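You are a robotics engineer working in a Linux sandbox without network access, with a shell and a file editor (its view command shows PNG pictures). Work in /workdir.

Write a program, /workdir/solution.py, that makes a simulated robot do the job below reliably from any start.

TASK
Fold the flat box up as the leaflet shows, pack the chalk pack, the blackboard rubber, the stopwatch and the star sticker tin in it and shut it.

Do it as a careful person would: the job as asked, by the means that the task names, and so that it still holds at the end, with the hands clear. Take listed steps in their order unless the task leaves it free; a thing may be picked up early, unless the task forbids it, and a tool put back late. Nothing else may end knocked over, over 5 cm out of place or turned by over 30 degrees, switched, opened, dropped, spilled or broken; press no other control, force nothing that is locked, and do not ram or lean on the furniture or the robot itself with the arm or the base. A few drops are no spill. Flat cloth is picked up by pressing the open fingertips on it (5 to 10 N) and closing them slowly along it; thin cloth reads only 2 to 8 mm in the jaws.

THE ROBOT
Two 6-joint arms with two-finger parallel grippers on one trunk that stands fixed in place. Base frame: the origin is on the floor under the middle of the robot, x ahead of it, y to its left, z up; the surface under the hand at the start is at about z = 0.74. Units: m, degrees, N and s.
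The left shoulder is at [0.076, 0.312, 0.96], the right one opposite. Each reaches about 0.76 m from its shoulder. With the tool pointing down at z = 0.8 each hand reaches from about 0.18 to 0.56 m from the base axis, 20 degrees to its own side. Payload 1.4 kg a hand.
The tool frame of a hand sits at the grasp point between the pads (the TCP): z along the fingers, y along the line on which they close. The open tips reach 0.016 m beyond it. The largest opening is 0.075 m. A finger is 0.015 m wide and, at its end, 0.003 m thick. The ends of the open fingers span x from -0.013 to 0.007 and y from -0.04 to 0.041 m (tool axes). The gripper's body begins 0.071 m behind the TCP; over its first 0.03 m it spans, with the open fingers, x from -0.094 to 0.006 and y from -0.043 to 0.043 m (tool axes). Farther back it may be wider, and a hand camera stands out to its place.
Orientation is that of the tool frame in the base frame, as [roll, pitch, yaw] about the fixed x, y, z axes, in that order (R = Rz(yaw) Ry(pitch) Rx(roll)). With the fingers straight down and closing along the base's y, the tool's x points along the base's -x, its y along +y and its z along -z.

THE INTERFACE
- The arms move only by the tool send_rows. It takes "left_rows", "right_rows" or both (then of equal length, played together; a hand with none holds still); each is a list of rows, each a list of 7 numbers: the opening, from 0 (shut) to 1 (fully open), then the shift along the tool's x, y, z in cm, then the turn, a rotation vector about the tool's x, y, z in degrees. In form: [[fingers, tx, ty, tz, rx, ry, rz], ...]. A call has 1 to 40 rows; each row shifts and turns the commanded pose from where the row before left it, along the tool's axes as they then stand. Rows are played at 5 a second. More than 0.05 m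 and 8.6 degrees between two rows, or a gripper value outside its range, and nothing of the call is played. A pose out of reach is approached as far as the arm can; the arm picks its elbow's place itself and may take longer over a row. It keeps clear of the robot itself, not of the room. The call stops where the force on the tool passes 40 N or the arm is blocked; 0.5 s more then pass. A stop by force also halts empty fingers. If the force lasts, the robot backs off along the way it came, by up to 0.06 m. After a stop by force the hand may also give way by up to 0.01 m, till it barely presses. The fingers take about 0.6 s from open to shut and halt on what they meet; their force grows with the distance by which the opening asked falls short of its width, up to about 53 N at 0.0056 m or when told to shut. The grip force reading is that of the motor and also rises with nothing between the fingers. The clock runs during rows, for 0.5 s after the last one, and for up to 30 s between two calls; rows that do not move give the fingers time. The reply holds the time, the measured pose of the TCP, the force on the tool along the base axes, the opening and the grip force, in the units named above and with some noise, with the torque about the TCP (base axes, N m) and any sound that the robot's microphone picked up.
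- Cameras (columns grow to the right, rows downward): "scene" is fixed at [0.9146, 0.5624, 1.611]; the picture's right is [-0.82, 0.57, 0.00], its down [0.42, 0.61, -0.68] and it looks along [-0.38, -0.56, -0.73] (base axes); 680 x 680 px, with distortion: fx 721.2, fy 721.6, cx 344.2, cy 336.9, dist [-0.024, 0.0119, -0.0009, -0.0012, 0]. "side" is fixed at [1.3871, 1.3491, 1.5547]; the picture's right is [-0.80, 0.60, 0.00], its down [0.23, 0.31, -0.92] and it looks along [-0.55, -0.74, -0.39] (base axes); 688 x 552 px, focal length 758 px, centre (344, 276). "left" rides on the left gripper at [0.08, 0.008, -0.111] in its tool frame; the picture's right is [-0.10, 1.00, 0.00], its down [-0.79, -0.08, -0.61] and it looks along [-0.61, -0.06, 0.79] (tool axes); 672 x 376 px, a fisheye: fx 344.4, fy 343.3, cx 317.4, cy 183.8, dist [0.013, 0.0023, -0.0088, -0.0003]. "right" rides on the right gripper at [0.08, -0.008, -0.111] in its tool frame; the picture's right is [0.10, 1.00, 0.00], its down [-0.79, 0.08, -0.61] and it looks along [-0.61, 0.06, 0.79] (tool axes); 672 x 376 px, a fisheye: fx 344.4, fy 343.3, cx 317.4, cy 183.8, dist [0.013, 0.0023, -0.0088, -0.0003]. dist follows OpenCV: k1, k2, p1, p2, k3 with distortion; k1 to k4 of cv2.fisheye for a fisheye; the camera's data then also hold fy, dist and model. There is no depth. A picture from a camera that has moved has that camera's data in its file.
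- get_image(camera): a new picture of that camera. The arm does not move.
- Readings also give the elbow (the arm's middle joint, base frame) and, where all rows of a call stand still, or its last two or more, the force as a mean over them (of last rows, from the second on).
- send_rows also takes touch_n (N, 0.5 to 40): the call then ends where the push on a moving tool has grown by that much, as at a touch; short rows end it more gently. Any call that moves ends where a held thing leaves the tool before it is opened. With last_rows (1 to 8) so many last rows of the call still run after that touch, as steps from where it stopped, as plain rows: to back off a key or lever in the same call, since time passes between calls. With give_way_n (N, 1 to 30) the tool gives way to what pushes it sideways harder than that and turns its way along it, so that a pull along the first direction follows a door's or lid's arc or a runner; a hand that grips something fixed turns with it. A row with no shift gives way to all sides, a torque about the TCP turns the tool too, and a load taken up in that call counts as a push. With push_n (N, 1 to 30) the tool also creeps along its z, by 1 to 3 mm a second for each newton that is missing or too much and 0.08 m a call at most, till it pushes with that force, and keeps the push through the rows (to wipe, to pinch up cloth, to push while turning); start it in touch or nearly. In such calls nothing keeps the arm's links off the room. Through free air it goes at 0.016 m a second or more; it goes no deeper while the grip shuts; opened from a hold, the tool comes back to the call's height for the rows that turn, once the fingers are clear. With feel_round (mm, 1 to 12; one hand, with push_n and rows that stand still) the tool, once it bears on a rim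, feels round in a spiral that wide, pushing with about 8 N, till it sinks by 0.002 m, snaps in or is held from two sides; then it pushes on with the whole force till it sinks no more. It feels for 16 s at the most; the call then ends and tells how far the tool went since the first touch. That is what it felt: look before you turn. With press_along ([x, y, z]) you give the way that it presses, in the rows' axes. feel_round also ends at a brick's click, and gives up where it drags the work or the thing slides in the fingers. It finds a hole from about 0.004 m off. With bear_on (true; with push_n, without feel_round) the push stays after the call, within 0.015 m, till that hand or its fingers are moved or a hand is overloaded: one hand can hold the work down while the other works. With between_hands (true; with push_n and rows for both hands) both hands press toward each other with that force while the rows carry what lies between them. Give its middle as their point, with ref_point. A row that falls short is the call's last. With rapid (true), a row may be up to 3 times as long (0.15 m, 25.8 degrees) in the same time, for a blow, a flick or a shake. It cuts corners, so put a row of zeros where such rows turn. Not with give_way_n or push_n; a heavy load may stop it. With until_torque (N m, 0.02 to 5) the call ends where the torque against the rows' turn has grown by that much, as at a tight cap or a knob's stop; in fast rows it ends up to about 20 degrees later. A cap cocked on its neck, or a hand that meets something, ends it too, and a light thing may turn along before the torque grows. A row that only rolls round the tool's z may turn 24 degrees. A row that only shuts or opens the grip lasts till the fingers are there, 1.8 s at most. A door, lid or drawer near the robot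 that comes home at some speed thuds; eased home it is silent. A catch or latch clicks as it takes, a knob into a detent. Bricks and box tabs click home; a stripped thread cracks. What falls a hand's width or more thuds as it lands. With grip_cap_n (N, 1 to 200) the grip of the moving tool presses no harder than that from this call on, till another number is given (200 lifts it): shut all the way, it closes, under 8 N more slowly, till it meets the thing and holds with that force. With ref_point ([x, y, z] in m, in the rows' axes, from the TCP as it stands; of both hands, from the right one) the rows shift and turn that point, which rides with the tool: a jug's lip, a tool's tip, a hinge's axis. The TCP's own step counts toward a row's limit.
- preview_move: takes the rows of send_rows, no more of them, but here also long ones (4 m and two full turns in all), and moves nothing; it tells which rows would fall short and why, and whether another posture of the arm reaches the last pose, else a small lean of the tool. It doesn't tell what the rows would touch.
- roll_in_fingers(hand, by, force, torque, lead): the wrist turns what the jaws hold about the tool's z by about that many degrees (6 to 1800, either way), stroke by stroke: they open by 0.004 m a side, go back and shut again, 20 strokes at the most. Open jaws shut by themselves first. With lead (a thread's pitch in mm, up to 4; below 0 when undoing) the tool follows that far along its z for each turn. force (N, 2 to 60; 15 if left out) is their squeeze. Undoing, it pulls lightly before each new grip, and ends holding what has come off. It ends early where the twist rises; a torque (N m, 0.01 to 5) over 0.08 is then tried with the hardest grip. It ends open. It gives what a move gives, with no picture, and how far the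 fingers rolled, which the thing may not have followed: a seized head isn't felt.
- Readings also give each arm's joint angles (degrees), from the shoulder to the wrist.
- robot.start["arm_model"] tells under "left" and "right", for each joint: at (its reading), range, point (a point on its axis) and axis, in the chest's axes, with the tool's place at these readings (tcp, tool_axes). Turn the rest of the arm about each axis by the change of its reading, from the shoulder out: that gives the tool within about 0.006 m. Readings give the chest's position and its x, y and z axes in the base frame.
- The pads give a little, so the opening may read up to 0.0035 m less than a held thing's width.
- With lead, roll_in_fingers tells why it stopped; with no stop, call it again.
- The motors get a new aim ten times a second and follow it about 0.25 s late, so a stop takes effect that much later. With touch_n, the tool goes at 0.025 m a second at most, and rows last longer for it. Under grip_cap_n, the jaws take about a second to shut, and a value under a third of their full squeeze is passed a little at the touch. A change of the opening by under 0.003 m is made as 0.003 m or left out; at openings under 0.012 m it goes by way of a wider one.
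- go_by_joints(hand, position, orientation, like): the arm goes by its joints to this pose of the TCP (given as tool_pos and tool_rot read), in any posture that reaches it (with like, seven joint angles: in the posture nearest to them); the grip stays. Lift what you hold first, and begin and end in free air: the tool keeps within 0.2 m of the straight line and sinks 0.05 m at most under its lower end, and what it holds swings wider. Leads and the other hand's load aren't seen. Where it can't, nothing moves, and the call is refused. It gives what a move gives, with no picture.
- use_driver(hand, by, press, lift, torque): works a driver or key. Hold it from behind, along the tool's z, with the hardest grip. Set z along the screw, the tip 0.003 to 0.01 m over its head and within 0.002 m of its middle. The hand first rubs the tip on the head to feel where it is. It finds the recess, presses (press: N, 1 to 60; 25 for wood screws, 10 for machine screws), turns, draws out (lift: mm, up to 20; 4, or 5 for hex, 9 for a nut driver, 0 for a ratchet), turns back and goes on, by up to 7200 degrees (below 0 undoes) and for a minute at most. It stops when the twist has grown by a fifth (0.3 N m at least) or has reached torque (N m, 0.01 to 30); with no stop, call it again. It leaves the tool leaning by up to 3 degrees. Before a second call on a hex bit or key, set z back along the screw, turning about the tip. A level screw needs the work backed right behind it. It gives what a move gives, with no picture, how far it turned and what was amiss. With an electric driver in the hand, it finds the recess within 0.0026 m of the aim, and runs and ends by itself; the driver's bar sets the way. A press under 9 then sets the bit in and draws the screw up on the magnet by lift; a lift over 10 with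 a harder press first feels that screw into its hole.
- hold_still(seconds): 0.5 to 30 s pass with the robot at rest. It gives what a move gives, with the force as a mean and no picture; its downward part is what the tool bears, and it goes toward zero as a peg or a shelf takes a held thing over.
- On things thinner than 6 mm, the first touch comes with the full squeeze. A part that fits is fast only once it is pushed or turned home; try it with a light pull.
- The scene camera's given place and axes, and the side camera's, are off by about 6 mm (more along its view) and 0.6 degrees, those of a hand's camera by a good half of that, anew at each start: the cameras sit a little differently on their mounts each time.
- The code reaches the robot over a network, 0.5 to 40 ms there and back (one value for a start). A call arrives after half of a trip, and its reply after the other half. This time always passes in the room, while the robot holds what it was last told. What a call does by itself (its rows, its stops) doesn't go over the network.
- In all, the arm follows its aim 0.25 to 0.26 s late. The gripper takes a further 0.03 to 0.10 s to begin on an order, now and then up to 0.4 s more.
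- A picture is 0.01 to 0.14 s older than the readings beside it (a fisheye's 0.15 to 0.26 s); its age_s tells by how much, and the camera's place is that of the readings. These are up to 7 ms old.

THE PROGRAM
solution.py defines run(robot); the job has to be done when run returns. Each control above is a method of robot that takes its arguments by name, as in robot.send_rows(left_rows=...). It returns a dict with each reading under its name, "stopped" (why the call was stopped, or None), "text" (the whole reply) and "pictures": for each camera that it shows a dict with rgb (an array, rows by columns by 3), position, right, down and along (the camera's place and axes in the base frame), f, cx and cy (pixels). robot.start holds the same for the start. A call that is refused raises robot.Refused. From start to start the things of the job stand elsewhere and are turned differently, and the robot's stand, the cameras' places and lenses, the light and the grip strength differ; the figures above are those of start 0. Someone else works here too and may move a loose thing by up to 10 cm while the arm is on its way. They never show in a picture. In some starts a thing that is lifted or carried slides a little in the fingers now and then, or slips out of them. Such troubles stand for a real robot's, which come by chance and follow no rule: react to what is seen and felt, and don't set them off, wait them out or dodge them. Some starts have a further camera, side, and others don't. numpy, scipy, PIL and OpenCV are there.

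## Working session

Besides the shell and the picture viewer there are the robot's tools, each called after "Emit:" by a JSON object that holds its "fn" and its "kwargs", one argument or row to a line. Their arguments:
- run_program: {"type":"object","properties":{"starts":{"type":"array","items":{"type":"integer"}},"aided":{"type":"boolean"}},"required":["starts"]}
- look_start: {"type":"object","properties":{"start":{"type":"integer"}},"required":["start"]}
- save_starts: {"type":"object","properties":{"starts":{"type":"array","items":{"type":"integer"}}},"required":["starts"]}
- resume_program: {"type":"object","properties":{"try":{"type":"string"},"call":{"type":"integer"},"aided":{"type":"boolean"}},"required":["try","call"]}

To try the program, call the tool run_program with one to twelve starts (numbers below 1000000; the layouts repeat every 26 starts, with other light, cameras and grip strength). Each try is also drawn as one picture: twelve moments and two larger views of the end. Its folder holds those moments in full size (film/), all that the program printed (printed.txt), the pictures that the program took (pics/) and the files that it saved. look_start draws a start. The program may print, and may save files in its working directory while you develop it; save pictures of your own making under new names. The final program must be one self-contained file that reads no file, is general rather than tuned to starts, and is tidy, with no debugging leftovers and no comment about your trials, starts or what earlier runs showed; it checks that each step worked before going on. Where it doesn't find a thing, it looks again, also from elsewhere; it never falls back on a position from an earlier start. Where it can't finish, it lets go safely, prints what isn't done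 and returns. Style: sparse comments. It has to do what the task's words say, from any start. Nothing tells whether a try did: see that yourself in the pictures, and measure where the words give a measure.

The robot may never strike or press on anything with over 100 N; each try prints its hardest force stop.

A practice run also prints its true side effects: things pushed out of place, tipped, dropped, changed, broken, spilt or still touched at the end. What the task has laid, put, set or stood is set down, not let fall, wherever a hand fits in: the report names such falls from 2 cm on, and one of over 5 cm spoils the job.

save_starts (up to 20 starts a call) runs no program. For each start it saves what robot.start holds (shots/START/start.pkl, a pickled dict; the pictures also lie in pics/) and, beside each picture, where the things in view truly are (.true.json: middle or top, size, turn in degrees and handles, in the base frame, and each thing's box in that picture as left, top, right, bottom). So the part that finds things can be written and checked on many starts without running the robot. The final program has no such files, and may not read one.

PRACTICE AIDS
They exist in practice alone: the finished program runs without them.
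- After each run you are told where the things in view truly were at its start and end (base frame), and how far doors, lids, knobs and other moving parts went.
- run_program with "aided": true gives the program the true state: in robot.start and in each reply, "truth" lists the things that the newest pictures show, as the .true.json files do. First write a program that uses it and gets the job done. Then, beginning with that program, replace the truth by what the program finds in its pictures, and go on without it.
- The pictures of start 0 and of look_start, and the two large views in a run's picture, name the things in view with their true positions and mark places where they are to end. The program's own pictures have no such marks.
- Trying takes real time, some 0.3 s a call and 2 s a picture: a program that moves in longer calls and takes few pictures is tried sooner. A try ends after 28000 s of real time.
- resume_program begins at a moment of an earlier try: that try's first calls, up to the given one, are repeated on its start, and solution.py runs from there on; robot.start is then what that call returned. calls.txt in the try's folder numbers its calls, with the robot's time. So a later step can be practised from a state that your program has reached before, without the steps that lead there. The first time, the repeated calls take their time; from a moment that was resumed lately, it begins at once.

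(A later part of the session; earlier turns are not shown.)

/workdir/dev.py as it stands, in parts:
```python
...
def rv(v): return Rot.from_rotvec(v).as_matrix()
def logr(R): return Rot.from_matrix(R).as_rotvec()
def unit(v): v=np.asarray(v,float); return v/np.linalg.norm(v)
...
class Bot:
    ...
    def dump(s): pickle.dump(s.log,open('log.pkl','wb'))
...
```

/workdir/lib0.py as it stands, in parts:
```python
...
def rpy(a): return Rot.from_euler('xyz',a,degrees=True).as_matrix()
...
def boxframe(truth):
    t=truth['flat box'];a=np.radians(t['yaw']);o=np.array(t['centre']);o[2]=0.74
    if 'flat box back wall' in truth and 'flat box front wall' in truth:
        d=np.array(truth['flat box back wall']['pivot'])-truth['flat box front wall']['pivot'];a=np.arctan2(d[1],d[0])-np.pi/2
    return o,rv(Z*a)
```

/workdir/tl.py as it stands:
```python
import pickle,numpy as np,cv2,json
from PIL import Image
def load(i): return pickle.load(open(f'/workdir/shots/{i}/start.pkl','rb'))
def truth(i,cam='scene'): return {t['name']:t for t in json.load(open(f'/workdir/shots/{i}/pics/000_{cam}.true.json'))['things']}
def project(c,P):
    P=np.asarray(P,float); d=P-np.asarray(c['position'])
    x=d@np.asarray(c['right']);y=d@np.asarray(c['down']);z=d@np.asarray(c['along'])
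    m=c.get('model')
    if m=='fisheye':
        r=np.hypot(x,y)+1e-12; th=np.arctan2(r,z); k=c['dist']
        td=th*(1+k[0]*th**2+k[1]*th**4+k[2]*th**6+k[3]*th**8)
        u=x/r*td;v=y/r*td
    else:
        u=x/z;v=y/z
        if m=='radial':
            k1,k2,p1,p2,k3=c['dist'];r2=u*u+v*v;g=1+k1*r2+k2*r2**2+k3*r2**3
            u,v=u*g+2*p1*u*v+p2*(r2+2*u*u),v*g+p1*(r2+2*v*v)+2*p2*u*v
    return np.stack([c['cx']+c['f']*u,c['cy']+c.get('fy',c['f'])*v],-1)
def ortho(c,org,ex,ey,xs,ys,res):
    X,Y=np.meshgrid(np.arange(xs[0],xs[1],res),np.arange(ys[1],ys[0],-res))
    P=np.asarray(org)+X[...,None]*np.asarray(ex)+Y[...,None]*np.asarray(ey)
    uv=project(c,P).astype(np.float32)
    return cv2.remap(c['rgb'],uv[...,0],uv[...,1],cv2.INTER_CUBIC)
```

Emit:
{"fn": "run_program", "kwargs": {
  "starts": [14],
  "aided": true
}}

```text
start 14: the program ran to its end; ended at 102 s after 124 calls; force stops 0; side effects: none; picture: runs/006_start14/film.png
truly, at the start (base frame, m): flat box middle [0.364, -0.112, 0.741], turned -132.0 degrees; chalk pack middle [0.488, 0.113, 0.754], turned 51.0 degrees; flat box inside top [0.366, -0.113, 0.743], turned -132.0 degrees; blackboard rubber middle [0.558, 0.051, 0.754], turned 44.0 degrees; stopwatch middle [0.563, 0.197, 0.753], turned 58.0 degrees; star sticker tin middle [0.633, 0.132, 0.753], turned 33.0 degrees; flat box front wall middle [0.282, -0.038, 0.741], turned to -0.0 degrees (shut 90.0, open 0.0); flat box right side middle [0.28, -0.206, 0.741], turned to 0.0 degrees (shut 90.0, open 0.0); flat box wall top middle [0.261, -0.019, 0.741], turned to -0.0 degrees (shut 90.0, open 0.0); flat box left front ear middle [0.365, 0.057, 0.741], turned to -0.0 degrees (shut 90.0, open 0.0);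 flat box right front ear middle [0.196, -0.131, 0.741], turned to -0.0 degrees (shut 90.0, open 0.0); flat box inner wall middle [0.241, -0.001, 0.741], turned to -0.0 degrees (shut 90.0, open 0.0); flat box back wall middle [0.447, -0.187, 0.741], turned to -0.0 degrees (shut 90.0, open 0.0); flat box left side middle [0.449, -0.018, 0.741], turned to 0.0 degrees (shut 90.0, open 0.0); flat box right back ear middle [0.362, -0.28, 0.741], turned to 0.0 degrees (shut 90.0, open 0.0); desk things tray middle [0.558, 0.119, 0.746], turned 48.0 degrees
truly, at the end (base frame, m): flat box middle [0.364, -0.113, 0.742], turned -132.0 degrees; chalk pack middle [0.488, 0.113, 0.754], turned 51.0 degrees; flat box inside top [0.365, -0.114, 0.743], turned -132.0 degrees; blackboard rubber middle [0.558, 0.051, 0.754], turned 44.0 degrees; stopwatch middle [0.563, 0.197, 0.753], turned 58.0 degrees; star sticker tin middle [0.633, 0.132, 0.753], turned 33.0 degrees; flat box right back ear middle [0.362, -0.281, 0.742], turned to 0.0 degrees (shut 90.0, open 0.0); flat box right lid wing middle [0.451, -0.347, 0.742], turned to 0.0 degrees (shut 90.0, open 0.0); flat box right side middle [0.28, -0.207, 0.742], turned to 0.0 degrees (shut 90.0, open 0.0); flat box lid middle [0.526, -0.258, 0.741], turned to 0.0 degrees (shut 90.0, open 0.0); flat box back wall middle [0.447, -0.187, 0.741], turned to -0.0 degrees (shut 90.0, open 0.0); flat box lid flap middle [0.601, -0.326, 0.741], turned to 0.0 degrees (shut 90.0, open 0.0); flat box right front ear middle [0.196, -0.132, 0.742], turned to 0.0 degrees (shut 90.0, open 0.0); flat box left front ear middle [0.365, 0.056, 0.742], turned to 0.0 degrees (shut 90.0, open 0.0)
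truly, parts that move: flat box front wall turns from 90 (shut) to 0 (open) degrees: -0 at the start, -0 to -0 on the way, 0 at the end; flat box right side turns from 90 (shut) to 0 (open) degrees: 0 at the start, 0 to 0 on the way, 0 at the end; flat box wall top turns from 90 (shut) to 0 (open) degrees: -0 at the start, -0 to -0 on the way, -0 at the end; flat box left front ear turns from 90 (shut) to 0 (open) degrees: -0 at the start, -0 to -0 on the way, 0 at the end; flat box right front ear turns from 90 (shut) to 0 (open) degrees: -0 at the start, -0 to -0 on the way, 0 at the end; flat box inner wall turns from 90 (shut) to 0 (open) degrees: -0 at the start, -0 to -0 on the way, -0 at the end; flat box back wall turns from 90 (shut) to 0 (open) degrees: -0 at the start, -0 to -0 on the way, -0 at the end; flat box left side turns from 90 (shut) to 0 (open) degrees: 0 at the start, 0 to 0 on the way, 0 at the end
.8  0.7 -1. ] [-0.   0.2  0.4] F [3.8 1.3 0.7] w 0.0
d 30 l p [0.3817 0.051  0.8848] err [1.7 1.  4.8] [ 0.2 -0.7  0.6] F [ 0.  -0.3  0.1] w 0.0749
d 30 r p [ 0.3801 -0.1394  0.8742] err [0.1 0.6 0.2] [-0.   0.   0.4] F [-1.3  0.2  0.4] w 0.0
d 31 l p [0.3816 0.051  0.8848] err [1.6 1.  4.8] [ 0.2 -0.7  0.6] F [0.1 0.4 1.2] w 0.0749
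d 31 r p [ 0.3804 -0.1387  0.8741] err [0.4 1.3 2.1] [ 0.1 -0.1  0.4] F [ 0.2 -0.7  0.9] w 0.0
d 32 l p [0.3816 0.0511 0.8848] err [1.6 1.1 4.8] [ 0.2 -0.7  0.6] F [-0.2  0.   1.3] w 0.0749
d 32 r p [ 0.3811 -0.1387  0.8734] err [1.1 1.3 3.4] [ 0.1 -0.3  0.4] F [1.7 1.3 1.9] w 0.0
d 33 l p [0.3816 0.0511 0.8848] err [1.6 1.1 4.8] [ 0.2 -0.7  0.6] F [-0.6  0.6  2.4] w 0.0749
d 33 r p [ 0.3812 -0.1383  0.872 ] err [1.2 1.7 4. ] [ 0.2 -0.5  0.4] F [1.1 0.8 3.7] w 0.0
right [-2.5 -1.6  2.6] [ 0.3  0.3 -0.5] [-3.17 -1.9   1.03]
right [-0.  -0.3 -1.4] [-0.2  0.8  0.2] [ 2.58  1.85 -0.39]
right [-0.4  0.5  4. ] [ 0.  -1.2 -0.3] [-9.27 -4.34  0.48]
right [-0.8  0.2 -3.3] [0.  0.9 0.3] [ 3.95  2.95 -0.23]
right [ 1.3 -0.4 -1.9] [-1.   0.2  0. ] [ 3.95  1.17 -0.58]
right [-1.4 -3.2  0.8] [-0.4  0.  -0.4] [-2.36 -2.04  0.38]
right [-1.9  1.7  2.8] [ 0.5 -0.2  0.5] [-4.7  -3.32 -0.29]
right [ 1.1 -1.1 -2.8] [-0.6  0.4 -0.5] [ 3.35  2.77 -0.21]
right [-0.6 -4.7  0.8] [-0.7 -0.1 -0.7] [-3.3  -3.81 -0.4 ]
right [-0.3  0.4 -2.4] [-0.1  0.7 -0.4] [ 1.83  2.9  -0.45]
right [-1.5  1.2  3. ] [ 0.6 -0.3 -0.2] [-6.2  -5.21 -1.03]
right [-0.5  2.4 -0.3] [-0.2  0.6  0.8] [ 2.49  2.88 -0.09]
right [-3.6 -0.7  0.4] [-0.3  0.1 -0.2] [-2.4  -0.22  0.4 ]
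right [ 0.3 -2.4 -1.9] [-0.2 -0.2  0.1] [-0.93 -2.2  -0.91]
left [-2.1 -0.3  4.5] [-0.6  0.2  0.2] [-2.72  5.42  0.38]
left [-1.1  1.4  4.7] [-0.3  0.2 -0.3] [-2.39  2.32  0.51]
refused left [ 0.22368448 -0.1459606   0.79825542]
left [ 0.5  1.3 -4.2] [0.8 0.1 0.5] [ 2.55 -3.92 -0.51]
left [ 0.4 -0.1  2.4] [-0.6 -0.1  0.6] [-4.1   4.69  0.37]
left [1.6 0.1 3.8] [-0.8 -0.  -0.5] [-5.39  6.29  0.26]
left [ 2.8  3.3 -6.2] [1.3 0.1 0.3] [ 4.24 -3.73 -1.19]
left [-5.   0.1 -8.6] [ 0.4  0.9 -0.1] [-0.48  0.03 -1.58]
left [ 2.2  0.9 -3.5] [0.8 0.1 0.4] [ 4.2  -3.53 -0.41]
left [-1.  -1.5  2.6] [-0.8  0.2  0.3] [-3.8   3.41 -0.32]
left [-1.2 -2.4  5. ] [-0.5 -0.2 -0.8] [-6.76  5.27  0.38]
left [-1.   2.2 -5.8] [0.5 0.9 0.3] [ 3.8  -3.3  -1.08]
left [-0.3 -1.1  6. ] [-0.5  0.1 -0.5] [-3.6   8.64 -0.73]
left [ 4.7 -1.5  4.3] [-0.3 -1.2  0.3] [-0.08  0.02  0.96]
left [-0.2  1.3 -5. ] [0.6 1.  0.1] [ 3.39 -2.07 -0.85]
```

```bash
cd /workdir; grep -v '^right\|^left' runs/006_start14/printed.txt | grep -v ' l p' | cut -c1-150; python3 -c "
from tl import *
log=pickle.load(open('runs/006_start14/log.pkl','rb'))
print([(e['n'],e['cam']) for e in log])
ims=[e['pic']['rgb'] for e in log[:12]]
while len(ims)<12: ims.append(ims[0]*0)
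Image.fromarray(np.vstack([np.hstack(ims[i:i+3]) for i in range(0,12,3)])).save('v/a.png')
"
```

```text
 2 r p [ 0.3761 -0.1405  0.8826] err [-3.9 -0.5  2.6] [ 0.2  0.4 -0.2] F [-4.  -1.  -0.1] w 0.0749
 7 r p [ 0.3779 -0.1398  0.8818] err [-2.1  0.2  1.8] [ 0.3  0.1 -0. ] F [-3.3  -1.16 -0.1 ] w 0.0
 12 r p [ 0.3789 -0.1411  0.8813] err [-1.1 -1.1  1.3] [ 0.1 -0.1 -0.2] F [-1.58 -0.87  0.04] w 0.0
 17 r p [ 0.3796 -0.1403  0.8769] err [-0.4 -0.3 -3.1] [-0.4  0.7 -0.4] F [3.7  1.79 0.16] w 0.0
 22 r p [ 0.3788 -0.1396  0.877 ] err [-1.2  0.4 -3. ] [-0.2  0.8  0.3] F [3.61 1.45 0.07] w 0.0
 27 r p [ 0.3788 -0.1393  0.8773] err [-1.2  0.7 -2.7] [-0.1  0.5  0.5] F [3.6  1.38 0.  ] w 0.0
d 28 r p [ 0.3792 -0.1392  0.8764] err [-0.8  0.8 -1.6] [-0.1  0.3  0.5] F [3.8 2.  1.1] w 0.0
d 29 r p [ 0.3792 -0.1393  0.875 ] err [-0.8  0.7 -1. ] [-0.   0.2  0.4] F [3.8 1.3 0.7] w 0.0
d 30 r p [ 0.3801 -0.1394  0.8742] err [0.1 0.6 0.2] [-0.   0.   0.4] F [-1.3  0.2  0.4] w 0.0
d 31 r p [ 0.3804 -0.1387  0.8741] err [0.4 1.3 2.1] [ 0.1 -0.1  0.4] F [ 0.2 -0.7  0.9] w 0.0
d 32 r p [ 0.3811 -0.1387  0.8734] err [1.1 1.3 3.4] [ 0.1 -0.3  0.4] F [1.7 1.3 1.9] w 0.0
d 33 r p [ 0.3812 -0.1383  0.872 ] err [1.2 1.7 4. ] [ 0.2 -0.5  0.4] F [1.1 0.8 3.7] w 0.0
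refused left [ 0.22368448 -0.1459606   0.79825542]
[(5, 'left'), (7, 'left'), (10, 'left'), (12, 'left'), (15, 'left'), (17, 'left'), (20, 'left'), (22, 'left'), (25, 'left'), (27, 'left'), (38, 'right'), (41, 'right'), (44, 'right'), (47, 'right'), (50, 'right'), (53, 'right'), (56, 'right'), (59, 'right'), (62, 'right'), (65, 'right'), (68, 'right'), (71, 'right'), (74, 'right'), (77, 'right'), (78, 'scene'), (82, 'left'), (85, 'left'), (88, 'left'), (91, 'left'), (94, 'left'), (97, 'left'), (100, 'left'), (103, 'left'), (106, 'left'), (109, 'left'), (112, 'left'), (115, 'left'), (118, 'left'), (121, 'left'), (122, 'scene')]
```

View /workdir/v/a.png

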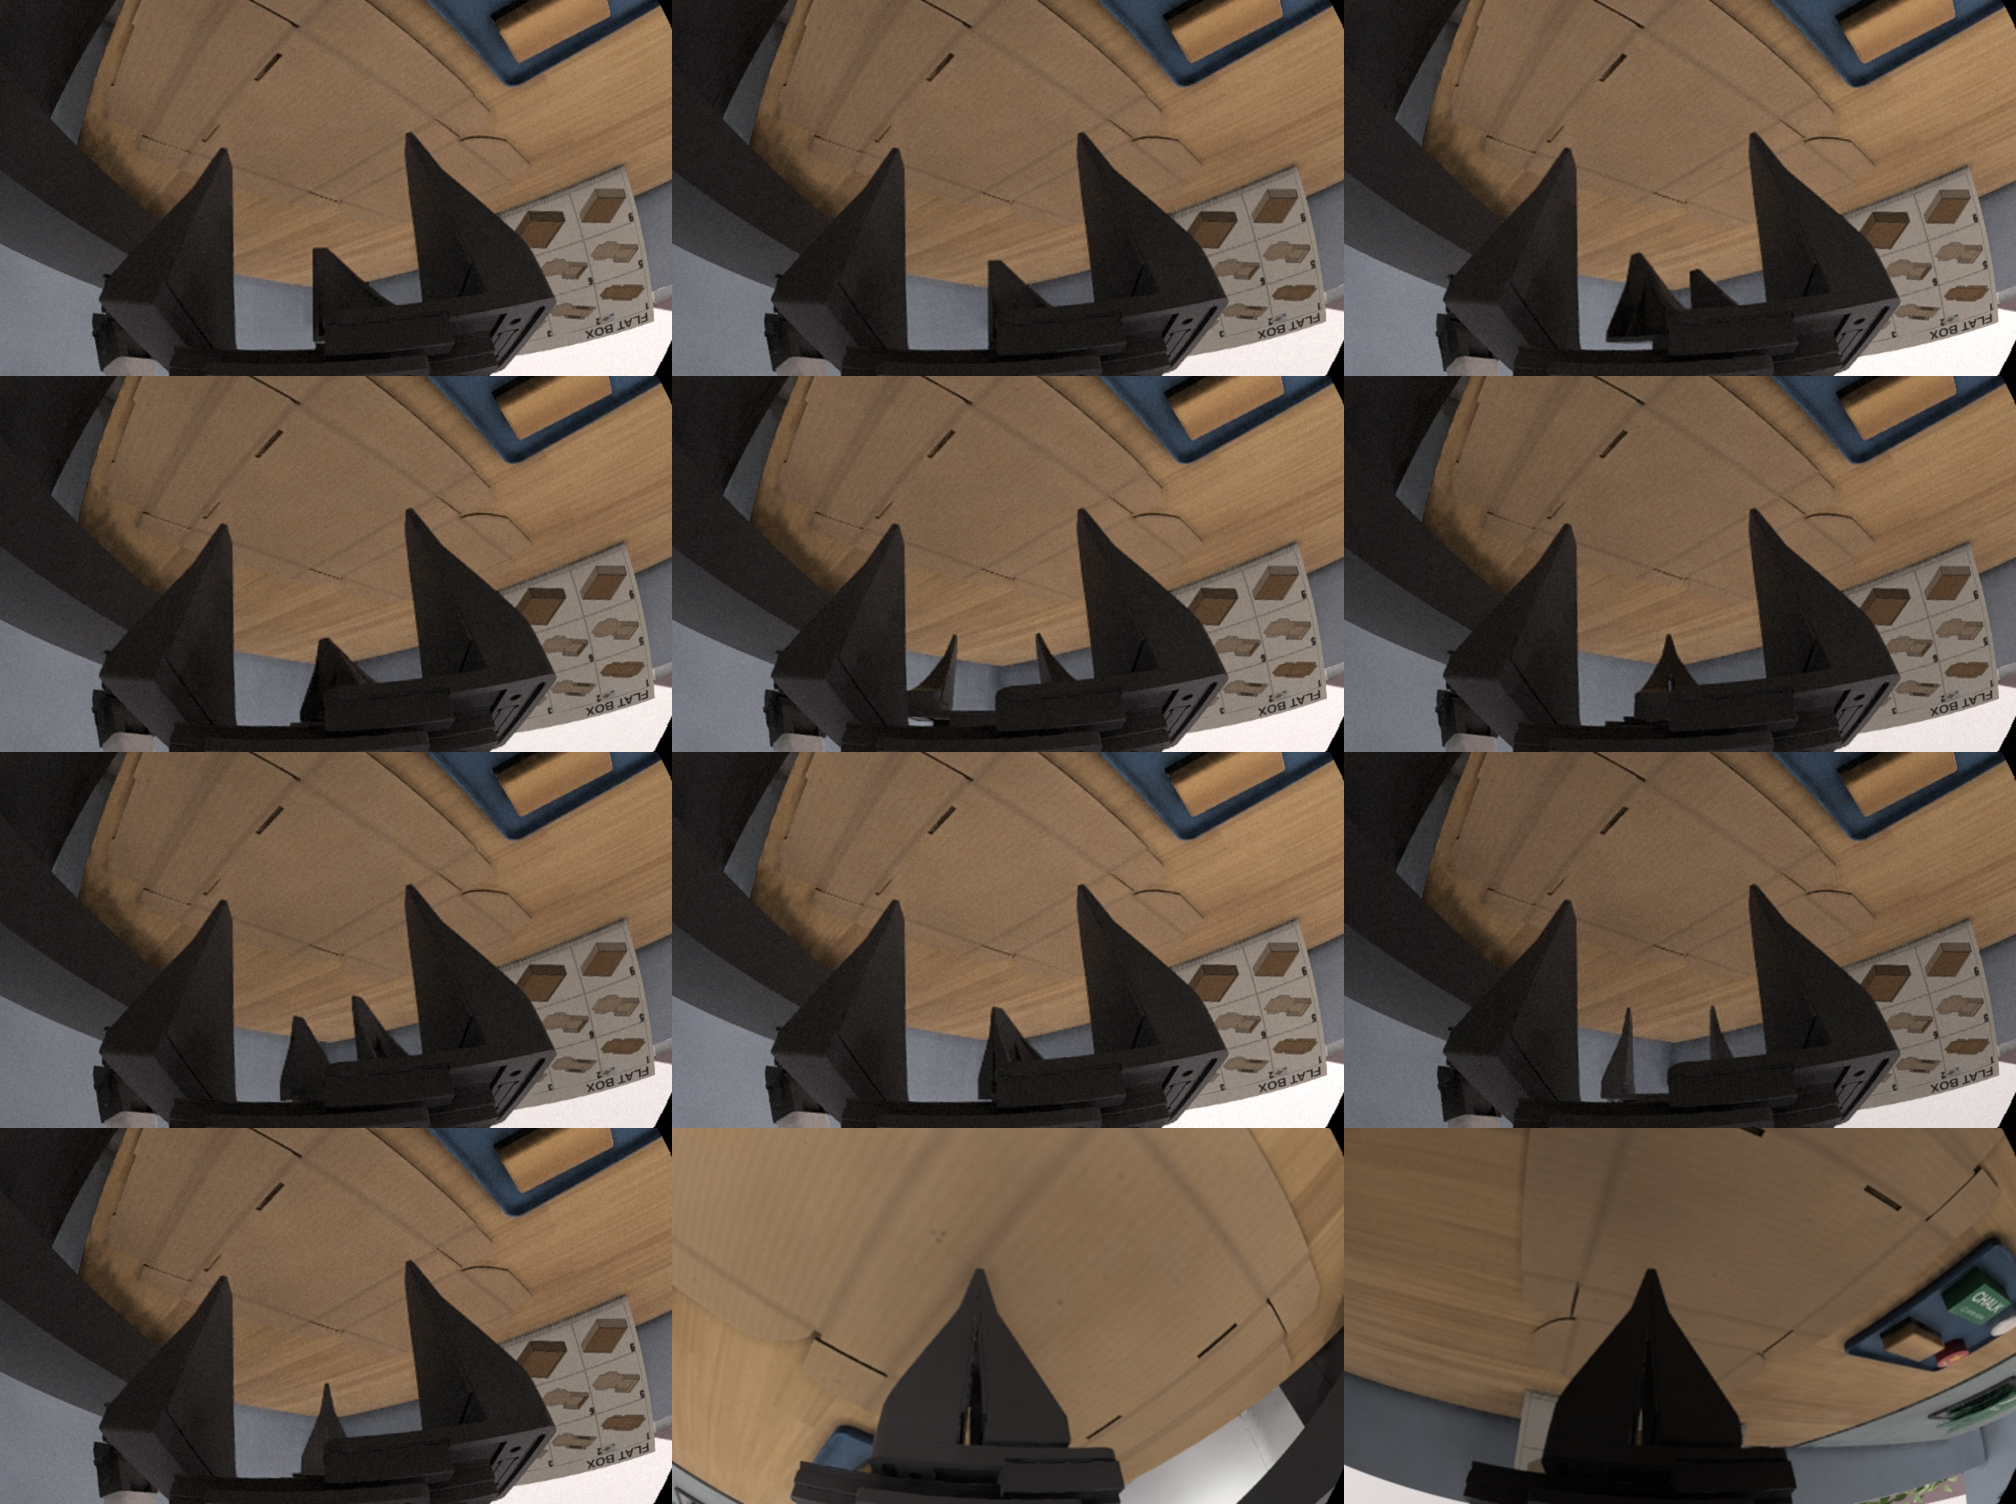

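```bash
cd /workdir
python3 -c "
from tl import *
from dev import *
log=pickle.load(open('runs/006_start14/log.pkl','rb'))
ims=[]
for k,ax in [(1,0),(5,1),(9,1),(4,1)]:
    e=log[k];r=e['read'];p=np.array(r['right_tool_pos']);R=rpy(r['right_tool_rot'])
    im=ortho(e['pic'],p,R[:,ax],-R[:,2],(-.1,.06) if ax==0 else (-.06,.06),(-.03,.1),0.00025)
    im=(255*(im/255.)**0.5).astype(np.uint8)
    x0=400 if ax==0 else 240
    for x in range(x0%40,im.shape[1],40): im[:,x]=(255,0,0) if x==x0 else im[:,x]//2+100
    for y in range(0,im.shape[0],40): im[y]=(255,0,0) if y==400 else im[y]//2+100
    ims.append(im)
Image.fromarray(np.hstack(ims)).save('v/a.png')
"
```

```text
(no output)
```

View /workdir/v/a.png

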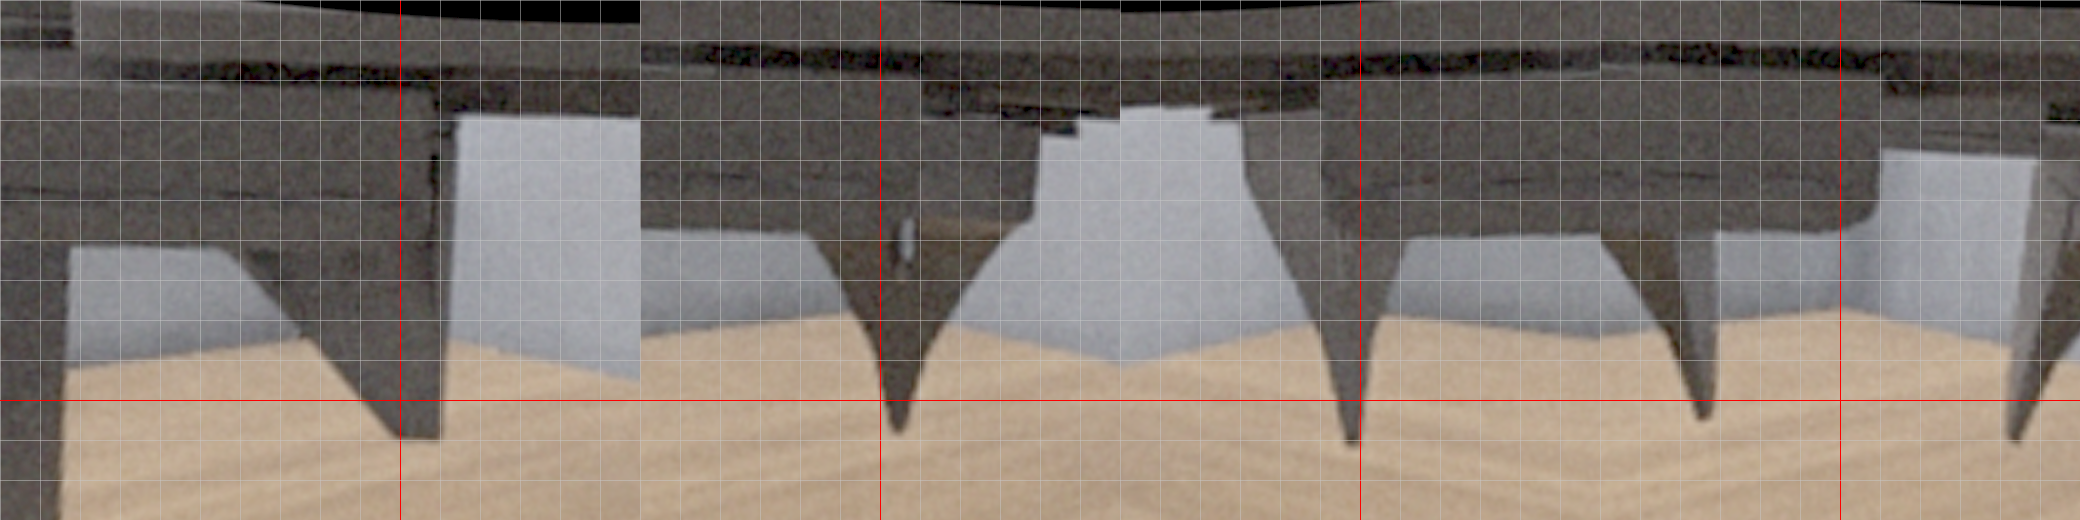

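```bash
cd /workdir
python3 -c "
from tl import *
from dev import *
log=pickle.load(open('runs/006_start14/log.pkl','rb'))
o,B=boxframe(truth(14));o[2]=.743
ims=[]
for k in [10,11,12,14,16,25,26,28,30,33]:
    e=log[k]
    im=ortho(e['pic'],o,B[:,0],B[:,1],(-.2,.2),(-.22,.36),0.001)
    for x in (-101.5,101.5): im[::4,int(200+x)]=(255,0,0)
    for y in (-86.5,86.5): im[int(360-y),::4]=(255,0,0)
    ims.append(im)
Image.fromarray(np.vstack([np.hstack(ims[:5]),np.hstack(ims[5:])])).save('v/a.png')
"
```

```text
Traceback (most recent call last):
  File "<string>", line 5, in <module>
    o,B=boxframe(truth(14));o[2]=.743
        ^^^^^^^^
NameError: name 'boxframe' is not defined
```

View /workdir/v/a.png

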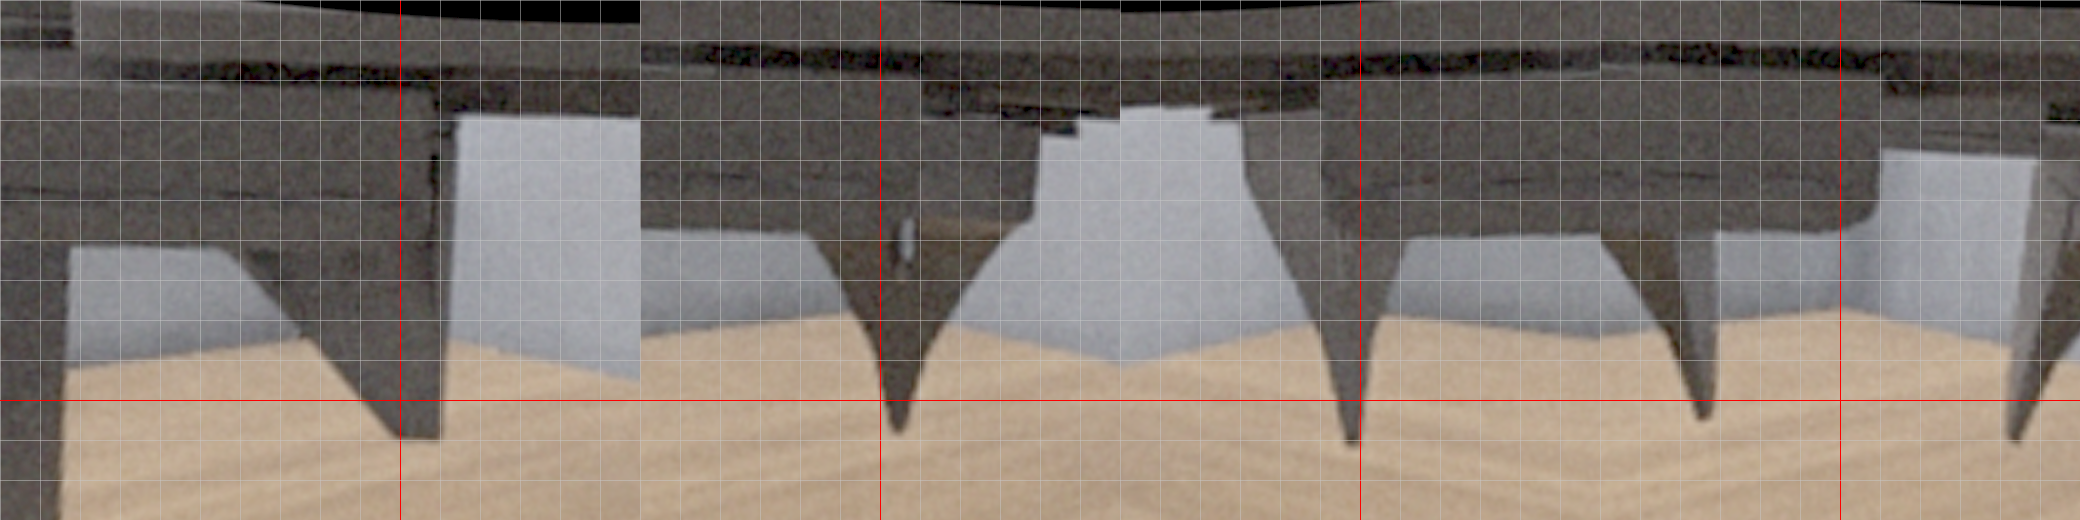

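```bash
cd /workdir; cat lib0.py kin0.py > dev.py; python3 -c "
from tl import *
from dev import *
log=pickle.load(open('runs/006_start14/log.pkl','rb'))
o,B=boxframe(truth(14));o[2]=.743
ims=[]
for k in [10,11,12,14,16,25,26,28,30,33]:
    e=log[k]
    im=ortho(e['pic'],o,B[:,0],B[:,1],(-.2,.2),(-.22,.36),0.001)
    for x in (-101.5,101.5): im[::4,int(200+x)]=(255,0,0)
    for y in (-86.5,86.5): im[int(360-y),::4]=(255,0,0)
    ims.append(im)
Image.fromarray(np.vstack([np.hstack(ims[:5]),np.hstack(ims[5:])])).save('v/a.png')
"
```

```text
(no output)
```

View /workdir/v/a.png

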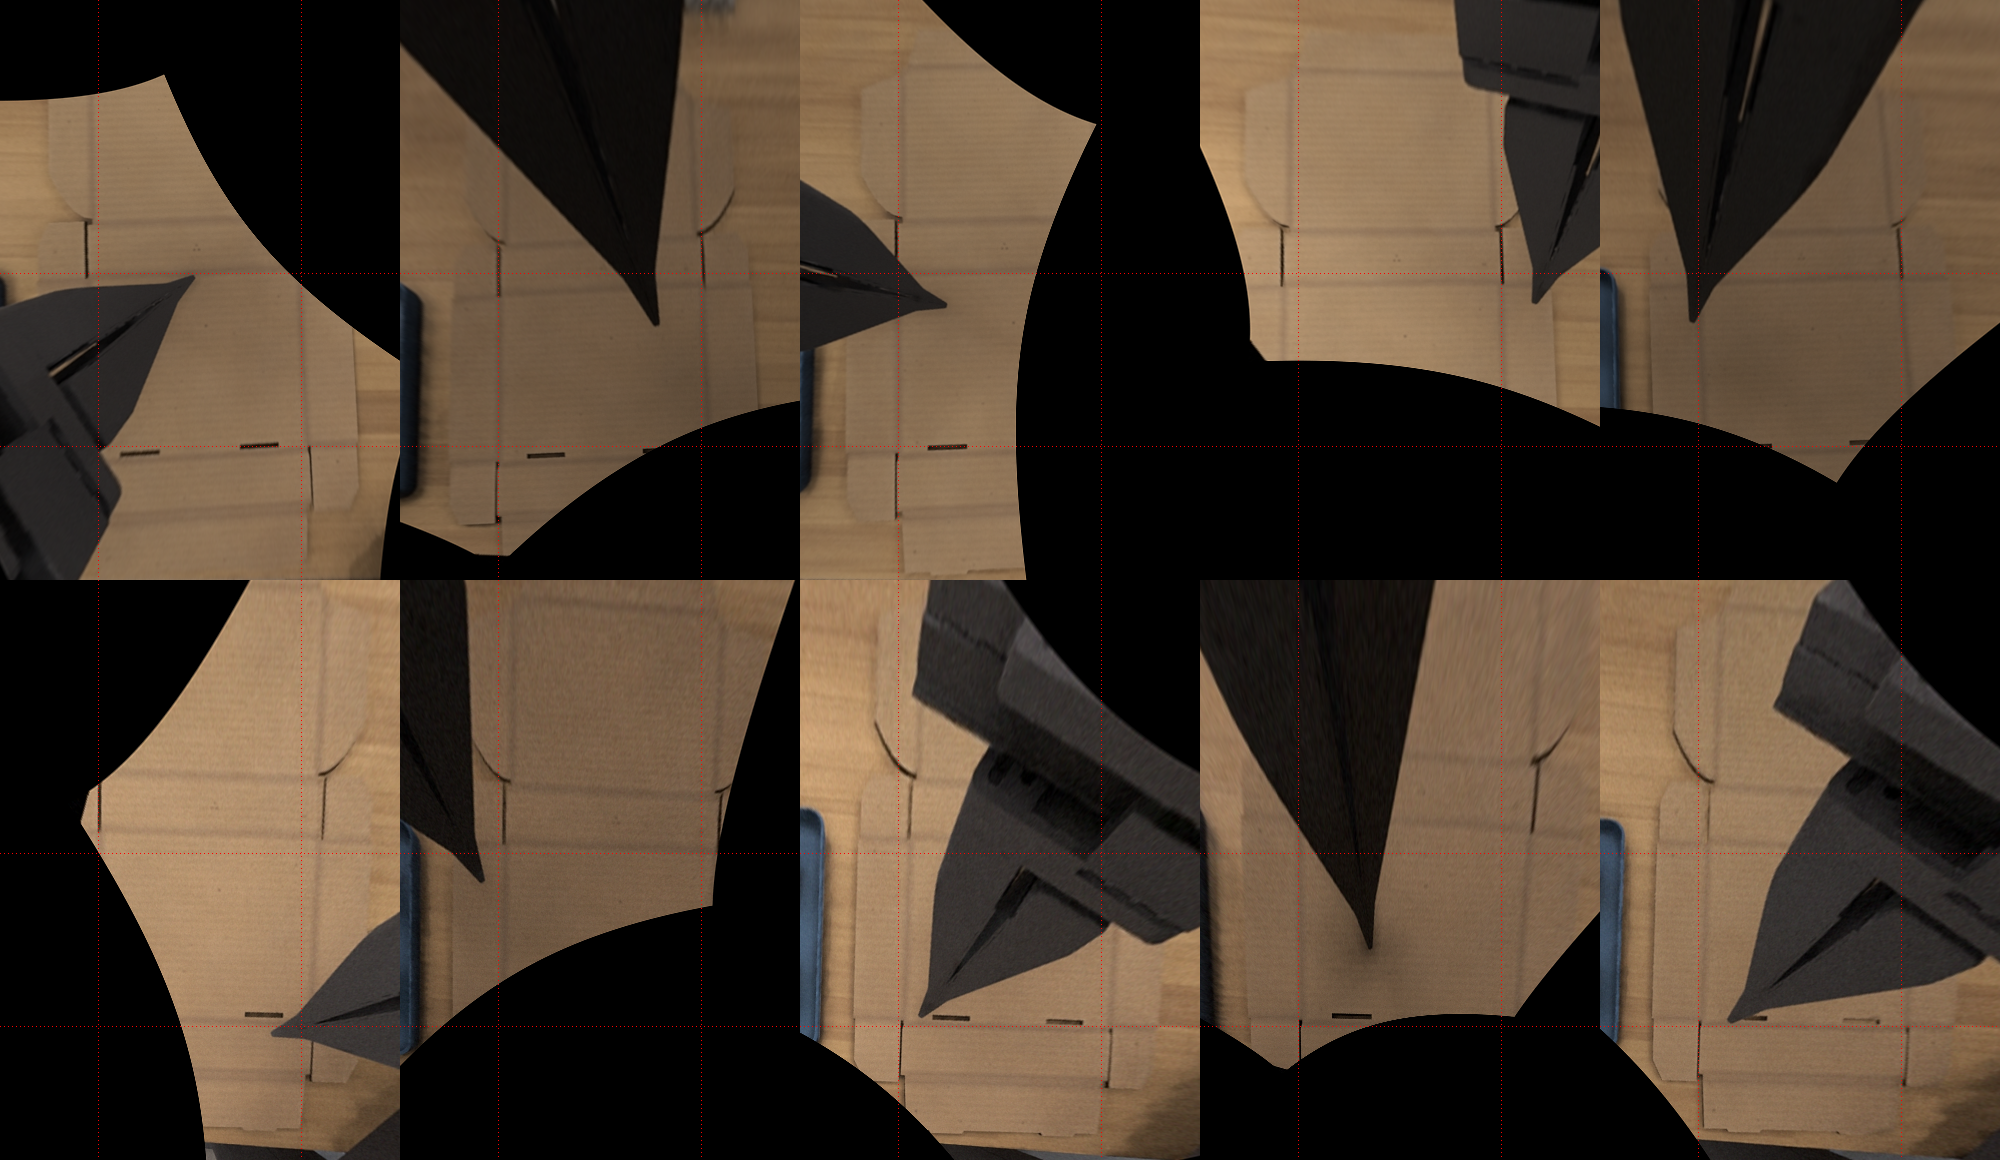

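```bash
cd /workdir; cat > fit0.py <<'EOF'
from tl import *
from dev import *
from scipy import ndimage as ni
from scipy.optimize import least_squares
def mir(L): return L+[((-a[0],a[1]),(-b[0],b[1]),w) for a,b,w in L]
LINES=mir([((101.5,-78),(101.5,78),2.2),((108,83.2),(147,83.2),2.2),((108,-83.2),(147,-83.2),2.2),((97.5,145),(97.5,285),2.2),
  ((103.7,90),(103.7,132),1.2),((103.7,-90),(103.7,-132),1.2),((42,-79.5),(72,-79.5),1.8),
  ((0,86.5),(95,86.5),2.2),((0,136.1),(92,136.1),2.2),((0,298.5),(88,298.5),2.2),((0,-86.5),(32,-86.5),2.2),((80,-86.5),(97,-86.5),2.2),((0,-139),(92,-139),4.0)])
def samples(lines,step=10):
    P=[];T=[];W=[];I=[]
    for i,(a,b,w) in enumerate(lines):
        a=np.array(a,float);b=np.array(b,float);n=max(1,int(round(np.linalg.norm(b-a)/step)))
        for k in range(n): P.append(a+(b-a)*(k+.5)/n);T.append(unit(b-a));W.append(w);I.append(i)
    P=np.c_[P,np.full(len(P),2.8)]/1000;T=np.c_[T,np.zeros(len(P))]
    return P,T,np.cross(T,Z),np.array(W),np.array(I)
def moved(c,d,about=None):
    R=rv(d[3:]);c=dict(c);p=np.asarray(c['position']);a=p if about is None else about
    c['position']=a+R@(p-a)+d[:3]
    for k in('right','down','along'): c[k]=R@np.asarray(c[k])
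    return c
def prep(c):
    rgb=c['rgb'].astype(np.float32);g=rgb.mean(2);s=cv2.GaussianBlur(rgb,(0,0),1.5)
    warm=(s[...,0]>1.12*s[...,2])&(s.mean(2)>45)
    bad=cv2.morphologyEx((~warm).astype(np.uint8),cv2.MORPH_OPEN,np.ones((11,11),np.uint8))
    bad=cv2.dilate(bad,np.ones((9,9),np.uint8))
    L=np.log(np.maximum(g,0.0)+8);L[bad>0]=np.nan
    return L
def look(L,uv):
    return ni.map_coordinates(L,[uv[...,1],uv[...,0]],order=1,cval=np.nan)
def coarse(c,L,o,B,rng=40):
    X,Y=np.meshgrid(np.arange(-200,200),np.arange(-220,360))
    P=o+(X[...,None]*B[:,0]+Y[...,None]*B[:,1]+2.8*Z)/1000
    im=look(L,project(c,P)).astype(np.float32);ok=np.isfinite(im);im[~ok]=0
    w=lambda a,sx,sy: cv2.GaussianBlur(a,(0,0),sigmaX=sx,sigmaY=sy)
    okf=ok.astype(np.float32);m=lambda sx,sy:w(im,sx,sy)/(w(okf,sx,sy)+1e-6)
    Rx=np.clip(m(7,5)-m(2.5,5),-.02,.04)*ok;Ry=np.clip(m(5,7)-m(5,2.5),-.02,.04)*ok
    S,T,N,W,_=samples(LINES,4);vert=np.abs(T[:,1])>.5;best=(-1,)
    for sc in (0.94,0.97,1,1.03,1.06):
      for a in np.radians(np.arange(-8,8.1,1.)):
        Q=(S[:,:2]*1000*sc)@rv(Z*a)[:2,:2].T
        acc=np.zeros((2*rng+1,2*rng+1),np.float32);RX=np.pad(Rx,100);RY=np.pad(Ry,100)
        for (x,y),v in zip(np.round(Q).astype(int)+[300,320],vert): acc+=(RX if v else RY)[y-rng:y+rng+1,x-rng:x+rng+1]
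        j=np.unravel_index(acc.argmax(),acc.shape)
        if acc[j]>best[0]: best=(acc[j],a,sc,j[1]-rng,j[0]-rng)
    _,a,sc,dx,dy=best
    Q=(S*[sc,sc,1])@rv(Z*a).T+np.array([dx,dy,0])/1000
    uv=project(c,o+Q@B.T);ok=np.isfinite(look(L,uv))
    r=least_squares(lambda d:np.r_[(project(moved(c,d),o+S[ok]@B.T)-uv[ok]).ravel()*.1,d[:3]/.01,d[3:]/.06],np.zeros(6),x_scale=.01)
    return moved(c,r.x)
def measure(c,L,o,B,rng):
    S,T,N,W,I=samples(LINES)
    ds=np.arange(-rng-12,rng+12.1,.5)/1000;ts=np.linspace(-4,4,9)/1000
    P=S[:,None,None]+N[:,None,None]*ds[None,:,None,None]+T[:,None,None]*ts[None,None,:,None]
    prof=look(L,project(c,o+P@B.T)).mean(2);out=[]
    for i in range(len(S)):
        x=np.arange(-24,25)*.5;w=W[i];k=np.exp(-x*x/(2*w*w));k2=np.exp(-x*x/(2*(2*w)**2));k=k2/k2.sum()-k/k.sum()
        r=np.convolve(prof[i],k,'valid')
        if np.isfinite(r).mean()<.7: continue
        r=np.nan_to_num(r);j=r.argmax()
        if 0<j<len(r)-1 and r[j]>0.006:
            d=(j+.5*(r[j-1]-r[j+1])/(r[j-1]-2*r[j]+r[j+1]))*.5-rng
            out.append((i,d,r[j]))
    i,d,s=np.array(out).T;i=i.astype(int)
    Pw=o+S[i]@B.T;uv=project(c,Pw+(N[i]*d[:,None]/1000)@B.T)
    t=project(c,Pw+T[i]@B.T*.001)-project(c,Pw);n=np.c_[-t[:,1],t[:,0]];n/=np.linalg.norm(n,axis=1)[:,None]
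    g=((project(c,Pw+N[i]@B.T*.001)-project(c,Pw))*n).sum(1)
    return dict(S=S[i],uv=uv,n=n,g=g,I=I[i],d=d,w=1/np.hypot(.3*np.abs(g),.4))
def fitpic(c0,o,B):
    L=prep(c0);c=coarse(c0,L,o,B)
    for rng in (10,6,4,3):
        m=measure(c,L,o,B,rng)
        f=lambda d:np.r_[((project(moved(c,d),o+m['S']@B.T)-m['uv'])*m['n']).sum(1)*m['w'],d[:3]/.01,d[3:]/.05]
        r=least_squares(f,np.zeros(6),x_scale=.01,loss='cauchy',f_scale=rng/2)
        c=moved(c,r.x)
    return c,measure(c,L,o,B,3)
def camR(c): return np.column_stack([c['right'],c['down'],c['along']])
if __name__=='__main__':
    log=pickle.load(open('runs/006_start14/log.pkl','rb'));res=[]
    for k,e in enumerate(log):
        if k<10: continue
        o,B=boxframe(truth(14))
        c,m=fitpic(e['pic'],o,B);c0=e['pic']
        dR=camR(c)@camR(c0).T
        s=''
        if e['cam']!='scene':
            p=np.array(e['read'][e['cam']+'_tool_pos']);tcp=c['position']+dR@(p-c0['position'])
            s=str(np.round(1000*(tcp-p),1))
        print(k,e['cam'],len(m['d']),'%.2f'%np.median(np.abs(m['d'])),np.round(1000*(c['position']-c0['position']),1),np.round(np.degrees(logr(dR)),1),s,e['truth'].get('flat box',{}).get('centre'))
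        res.append((e,c,m))
    pickle.dump(res,open('fit14.pkl','wb'))
    for i,l in enumerate(LINES):
        d=np.concatenate([m['d'][m['I']==i] for _,_,m in res]);print(i,l,len(d),'%.2f'%np.median(d))
EOF
time python3 fit0.py
```

```text
10 right 85 0.25 [-10.7   4.8  -2.2] [-1.7 -0.7 -2.4] [-6.   1.2 -4.4] [0.364, -0.112, 0.741]
11 right 101 0.25 [ 8.5  3.8 -9.2] [-1.2 -1.9 -2.4] [ 9.3 -2.2 -4.9] [0.364, -0.112, 0.741]
12 right 81 0.22 [-4.  11.6 -6.6] [-2.  -1.5 -1.6] [ 0.3  6.1 -6.7] [0.364, -0.112, 0.741]
13 right 96 0.24 [  7.1   5.2 -10.7] [-2.  -1.4 -2.4] [ 7.8 -1.7 -7.2] [0.364, -0.112, 0.741]
14 right 99 0.29 [  7.6   1.6 -12.3] [-2.7 -0.5 -1.6] [ 6.7 -4.6 -8.6] [0.364, -0.112, 0.741]
15 right 84 0.26 [-4.8  5.8 -5.1] [-1.3 -1.2 -2.2] [-0.1  1.1 -5.1] [0.364, -0.112, 0.741]
16 right 70 0.23 [ 9.7  3.2 -8.1] [-1.7 -1.1 -2.5] [ 8.4 -2.6 -4.5] [0.364, -0.112, 0.741]
17 right 136 0.33 [-1.2  8.1 -7.8] [-1.5 -1.6 -2.5] [ 3.   1.8 -6.3] [0.364, -0.112, 0.741]
18 right 12 0.07 [-5.7  6.8 -4.8] [-2.8  1.2 -2.4] [ -2.3   4.1 -10. ] [0.364, -0.112, 0.741]
19 right 14 0.06 [-4.1 11.  -3.8] [-4.   1.5 -2.8] [ -1.    6.5 -10.8] [0.364, -0.112, 0.741]
20 right 68 0.28 [-10.7   5.1  -3.4] [-1.5 -1.6 -2.1] [-5.1  2.1 -5.3] [0.364, -0.112, 0.741]
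21 right 112 0.26 [10.2 -1.6 -8.3] [-1.7 -1.4 -2.3] [ 8.9 -6.5 -4.4] [0.364, -0.112, 0.741]
22 right 112 0.22 [-0.5  8.8 -8.5] [-0.6 -1.3 -2.3] [ 2.2  3.7 -6.3] [0.364, -0.112, 0.741]
23 right 132 0.36 [-3.6  7.3 -7.9] [-1.3 -2.2 -2.3] [ 2.5  2.1 -6.5] [0.364, -0.112, 0.741]
24 scene 180 0.30 [-2.3 -2.2 -0.3] [-0.4  0.1  0.6]  [0.364, -0.112, 0.741]
25 left 98 0.38 [ 3.9  2.6 -7.2] [1.  1.8 1.2] [ 1.7  3.9 -7.3] [0.364, -0.112, 0.741]
26 left 100 0.38 [ 6.8  3.9 -0.6] [0.7 2.2 1.5] [ 4.1  7.6 -4.7] [0.364, -0.112, 0.741]
27 left 122 0.38 [ 5.6  1.2 -4.9] [1.3 1.7 1.4] [ 5.4  4.1 -8.1] [0.364, -0.112, 0.741]
28 left 98 0.30 [ 3.8  0.9 -3.9] [0.7 1.8 1.8] [ 2.7  2.7 -5.3] [0.364, -0.112, 0.741]
29 left 83 0.29 [ 5.4  2.  -4.2] [0.5 1.8 1.7] [ 4.2  4.1 -6. ] [0.364, -0.112, 0.741]
30 left 83 0.31 [ 8.5  4.3 -3.4] [0.8 2.1 1. ] [ 7.3  6.9 -7.9] [0.364, -0.113, 0.742]
31 left 127 0.38 [ 5.7  2.3 -4.6] [1.4 1.9 0.7] [ 4.4  4.7 -8.4] [0.364, -0.113, 0.742]
32 left 112 0.45 [ 4.1  2.6 -3.9] [0.6 2.1 1.3] [ 3.4  4.2 -6.5] [0.364, -0.113, 0.742]
33 left 114 0.39 [ 2.2  1.3 -5.3] [0.4 1.6 1.7] [ 1.1  1.7 -5.4] [0.364, -0.113, 0.742]
34 left 74 0.25 [ 9.   3.5 -4. ] [0.8 1.7 1.5] [ 4.9  6.9 -5.7] [0.364, -0.113, 0.742]
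35 left 60 0.38 [-3.7  8.1 -3.4] [-0.1  0.3  2.5] [-0.5  7.7 -3.1] [0.364, -0.113, 0.742]
36 left 131 0.37 [12.6  8.3 -7.4] [1.3 2.  0.8] [  9.5  11.5 -10.8] [0.364, -0.113, 0.742]
37 left 69 0.28 [ 9.4  3.5 -3.5] [0.6 1.5 1.8] [ 6.6  7.  -5.6] [0.364, -0.113, 0.742]
38 left 113 0.32 [ 9.8  4.8 -3.5] [0.7 2.  1.5] [ 5.8  8.4 -6.6] [0.364, -0.113, 0.742]
39 scene 165 0.33 [-2.5 -0.7 -1.3] [-0.5  0.1  0.6]  [0.364, -0.113, 0.742]
0 ((101.5, -78), (101.5, 78), 2.2) 235 0.02
1 ((108, 83.2), (147, 83.2), 2.2) 47 -0.05
2 ((108, -83.2), (147, -83.2), 2.2) 46 -0.16
3 ((97.5, 145), (97.5, 285), 2.2) 188 -0.25
4 ((103.7, 90), (103.7, 132), 1.2) 58 -0.20
5 ((103.7, -90), (103.7, -132), 1.2) 47 -0.29
6 ((42, -79.5), (72, -79.5), 1.8) 41 0.11
7 ((0, 86.5), (95, 86.5), 2.2) 188 -0.02
8 ((0, 136.1), (92, 136.1), 2.2) 154 -0.08
9 ((0, 298.5), (88, 298.5), 2.2) 114 0.15
10 ((0, -86.5), (32, -86.5), 2.2) 48 0.22
11 ((80, -86.5), (97, -86.5), 2.2) 23 -0.40
12 ((0, -139), (92, -139), 4.0) 110 -0.10
13 ((-101.5, -78), (-101.5, 78), 2.2) 302 -0.10
14 ((-108, 83.2), (-147, 83.2), 2.2) 72 0.09
15 ((-108, -83.2), (-147, -83.2), 2.2) 70 0.23
16 ((-97.5, 145), (-97.5, 285), 2.2) 262 0.26
17 ((-103.7, 90), (-103.7, 132), 1.2) 84 0.12
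18 ((-103.7, -90), (-103.7, -132), 1.2) 69 -0.01
19 ((-42, -79.5), (-72, -79.5), 1.8) 53 -0.29
20 ((0, 86.5), (-95, 86.5), 2.2) 199 -0.31
21 ((0, 136.1), (-92, 136.1), 2.2) 166 0.40
22 ((0, 298.5), (-88, 298.5), 2.2) 139 0.18
23 ((0, -86.5), (-32, -86.5), 2.2) 53 -0.12
24 ((-80, -86.5), (-97, -86.5), 2.2) 35 -0.13
25 ((0, -139), (-92, -139), 4.0) 128 0.09
real	0m8.749s
user	0m8.337s
sys	0m0.576s
```

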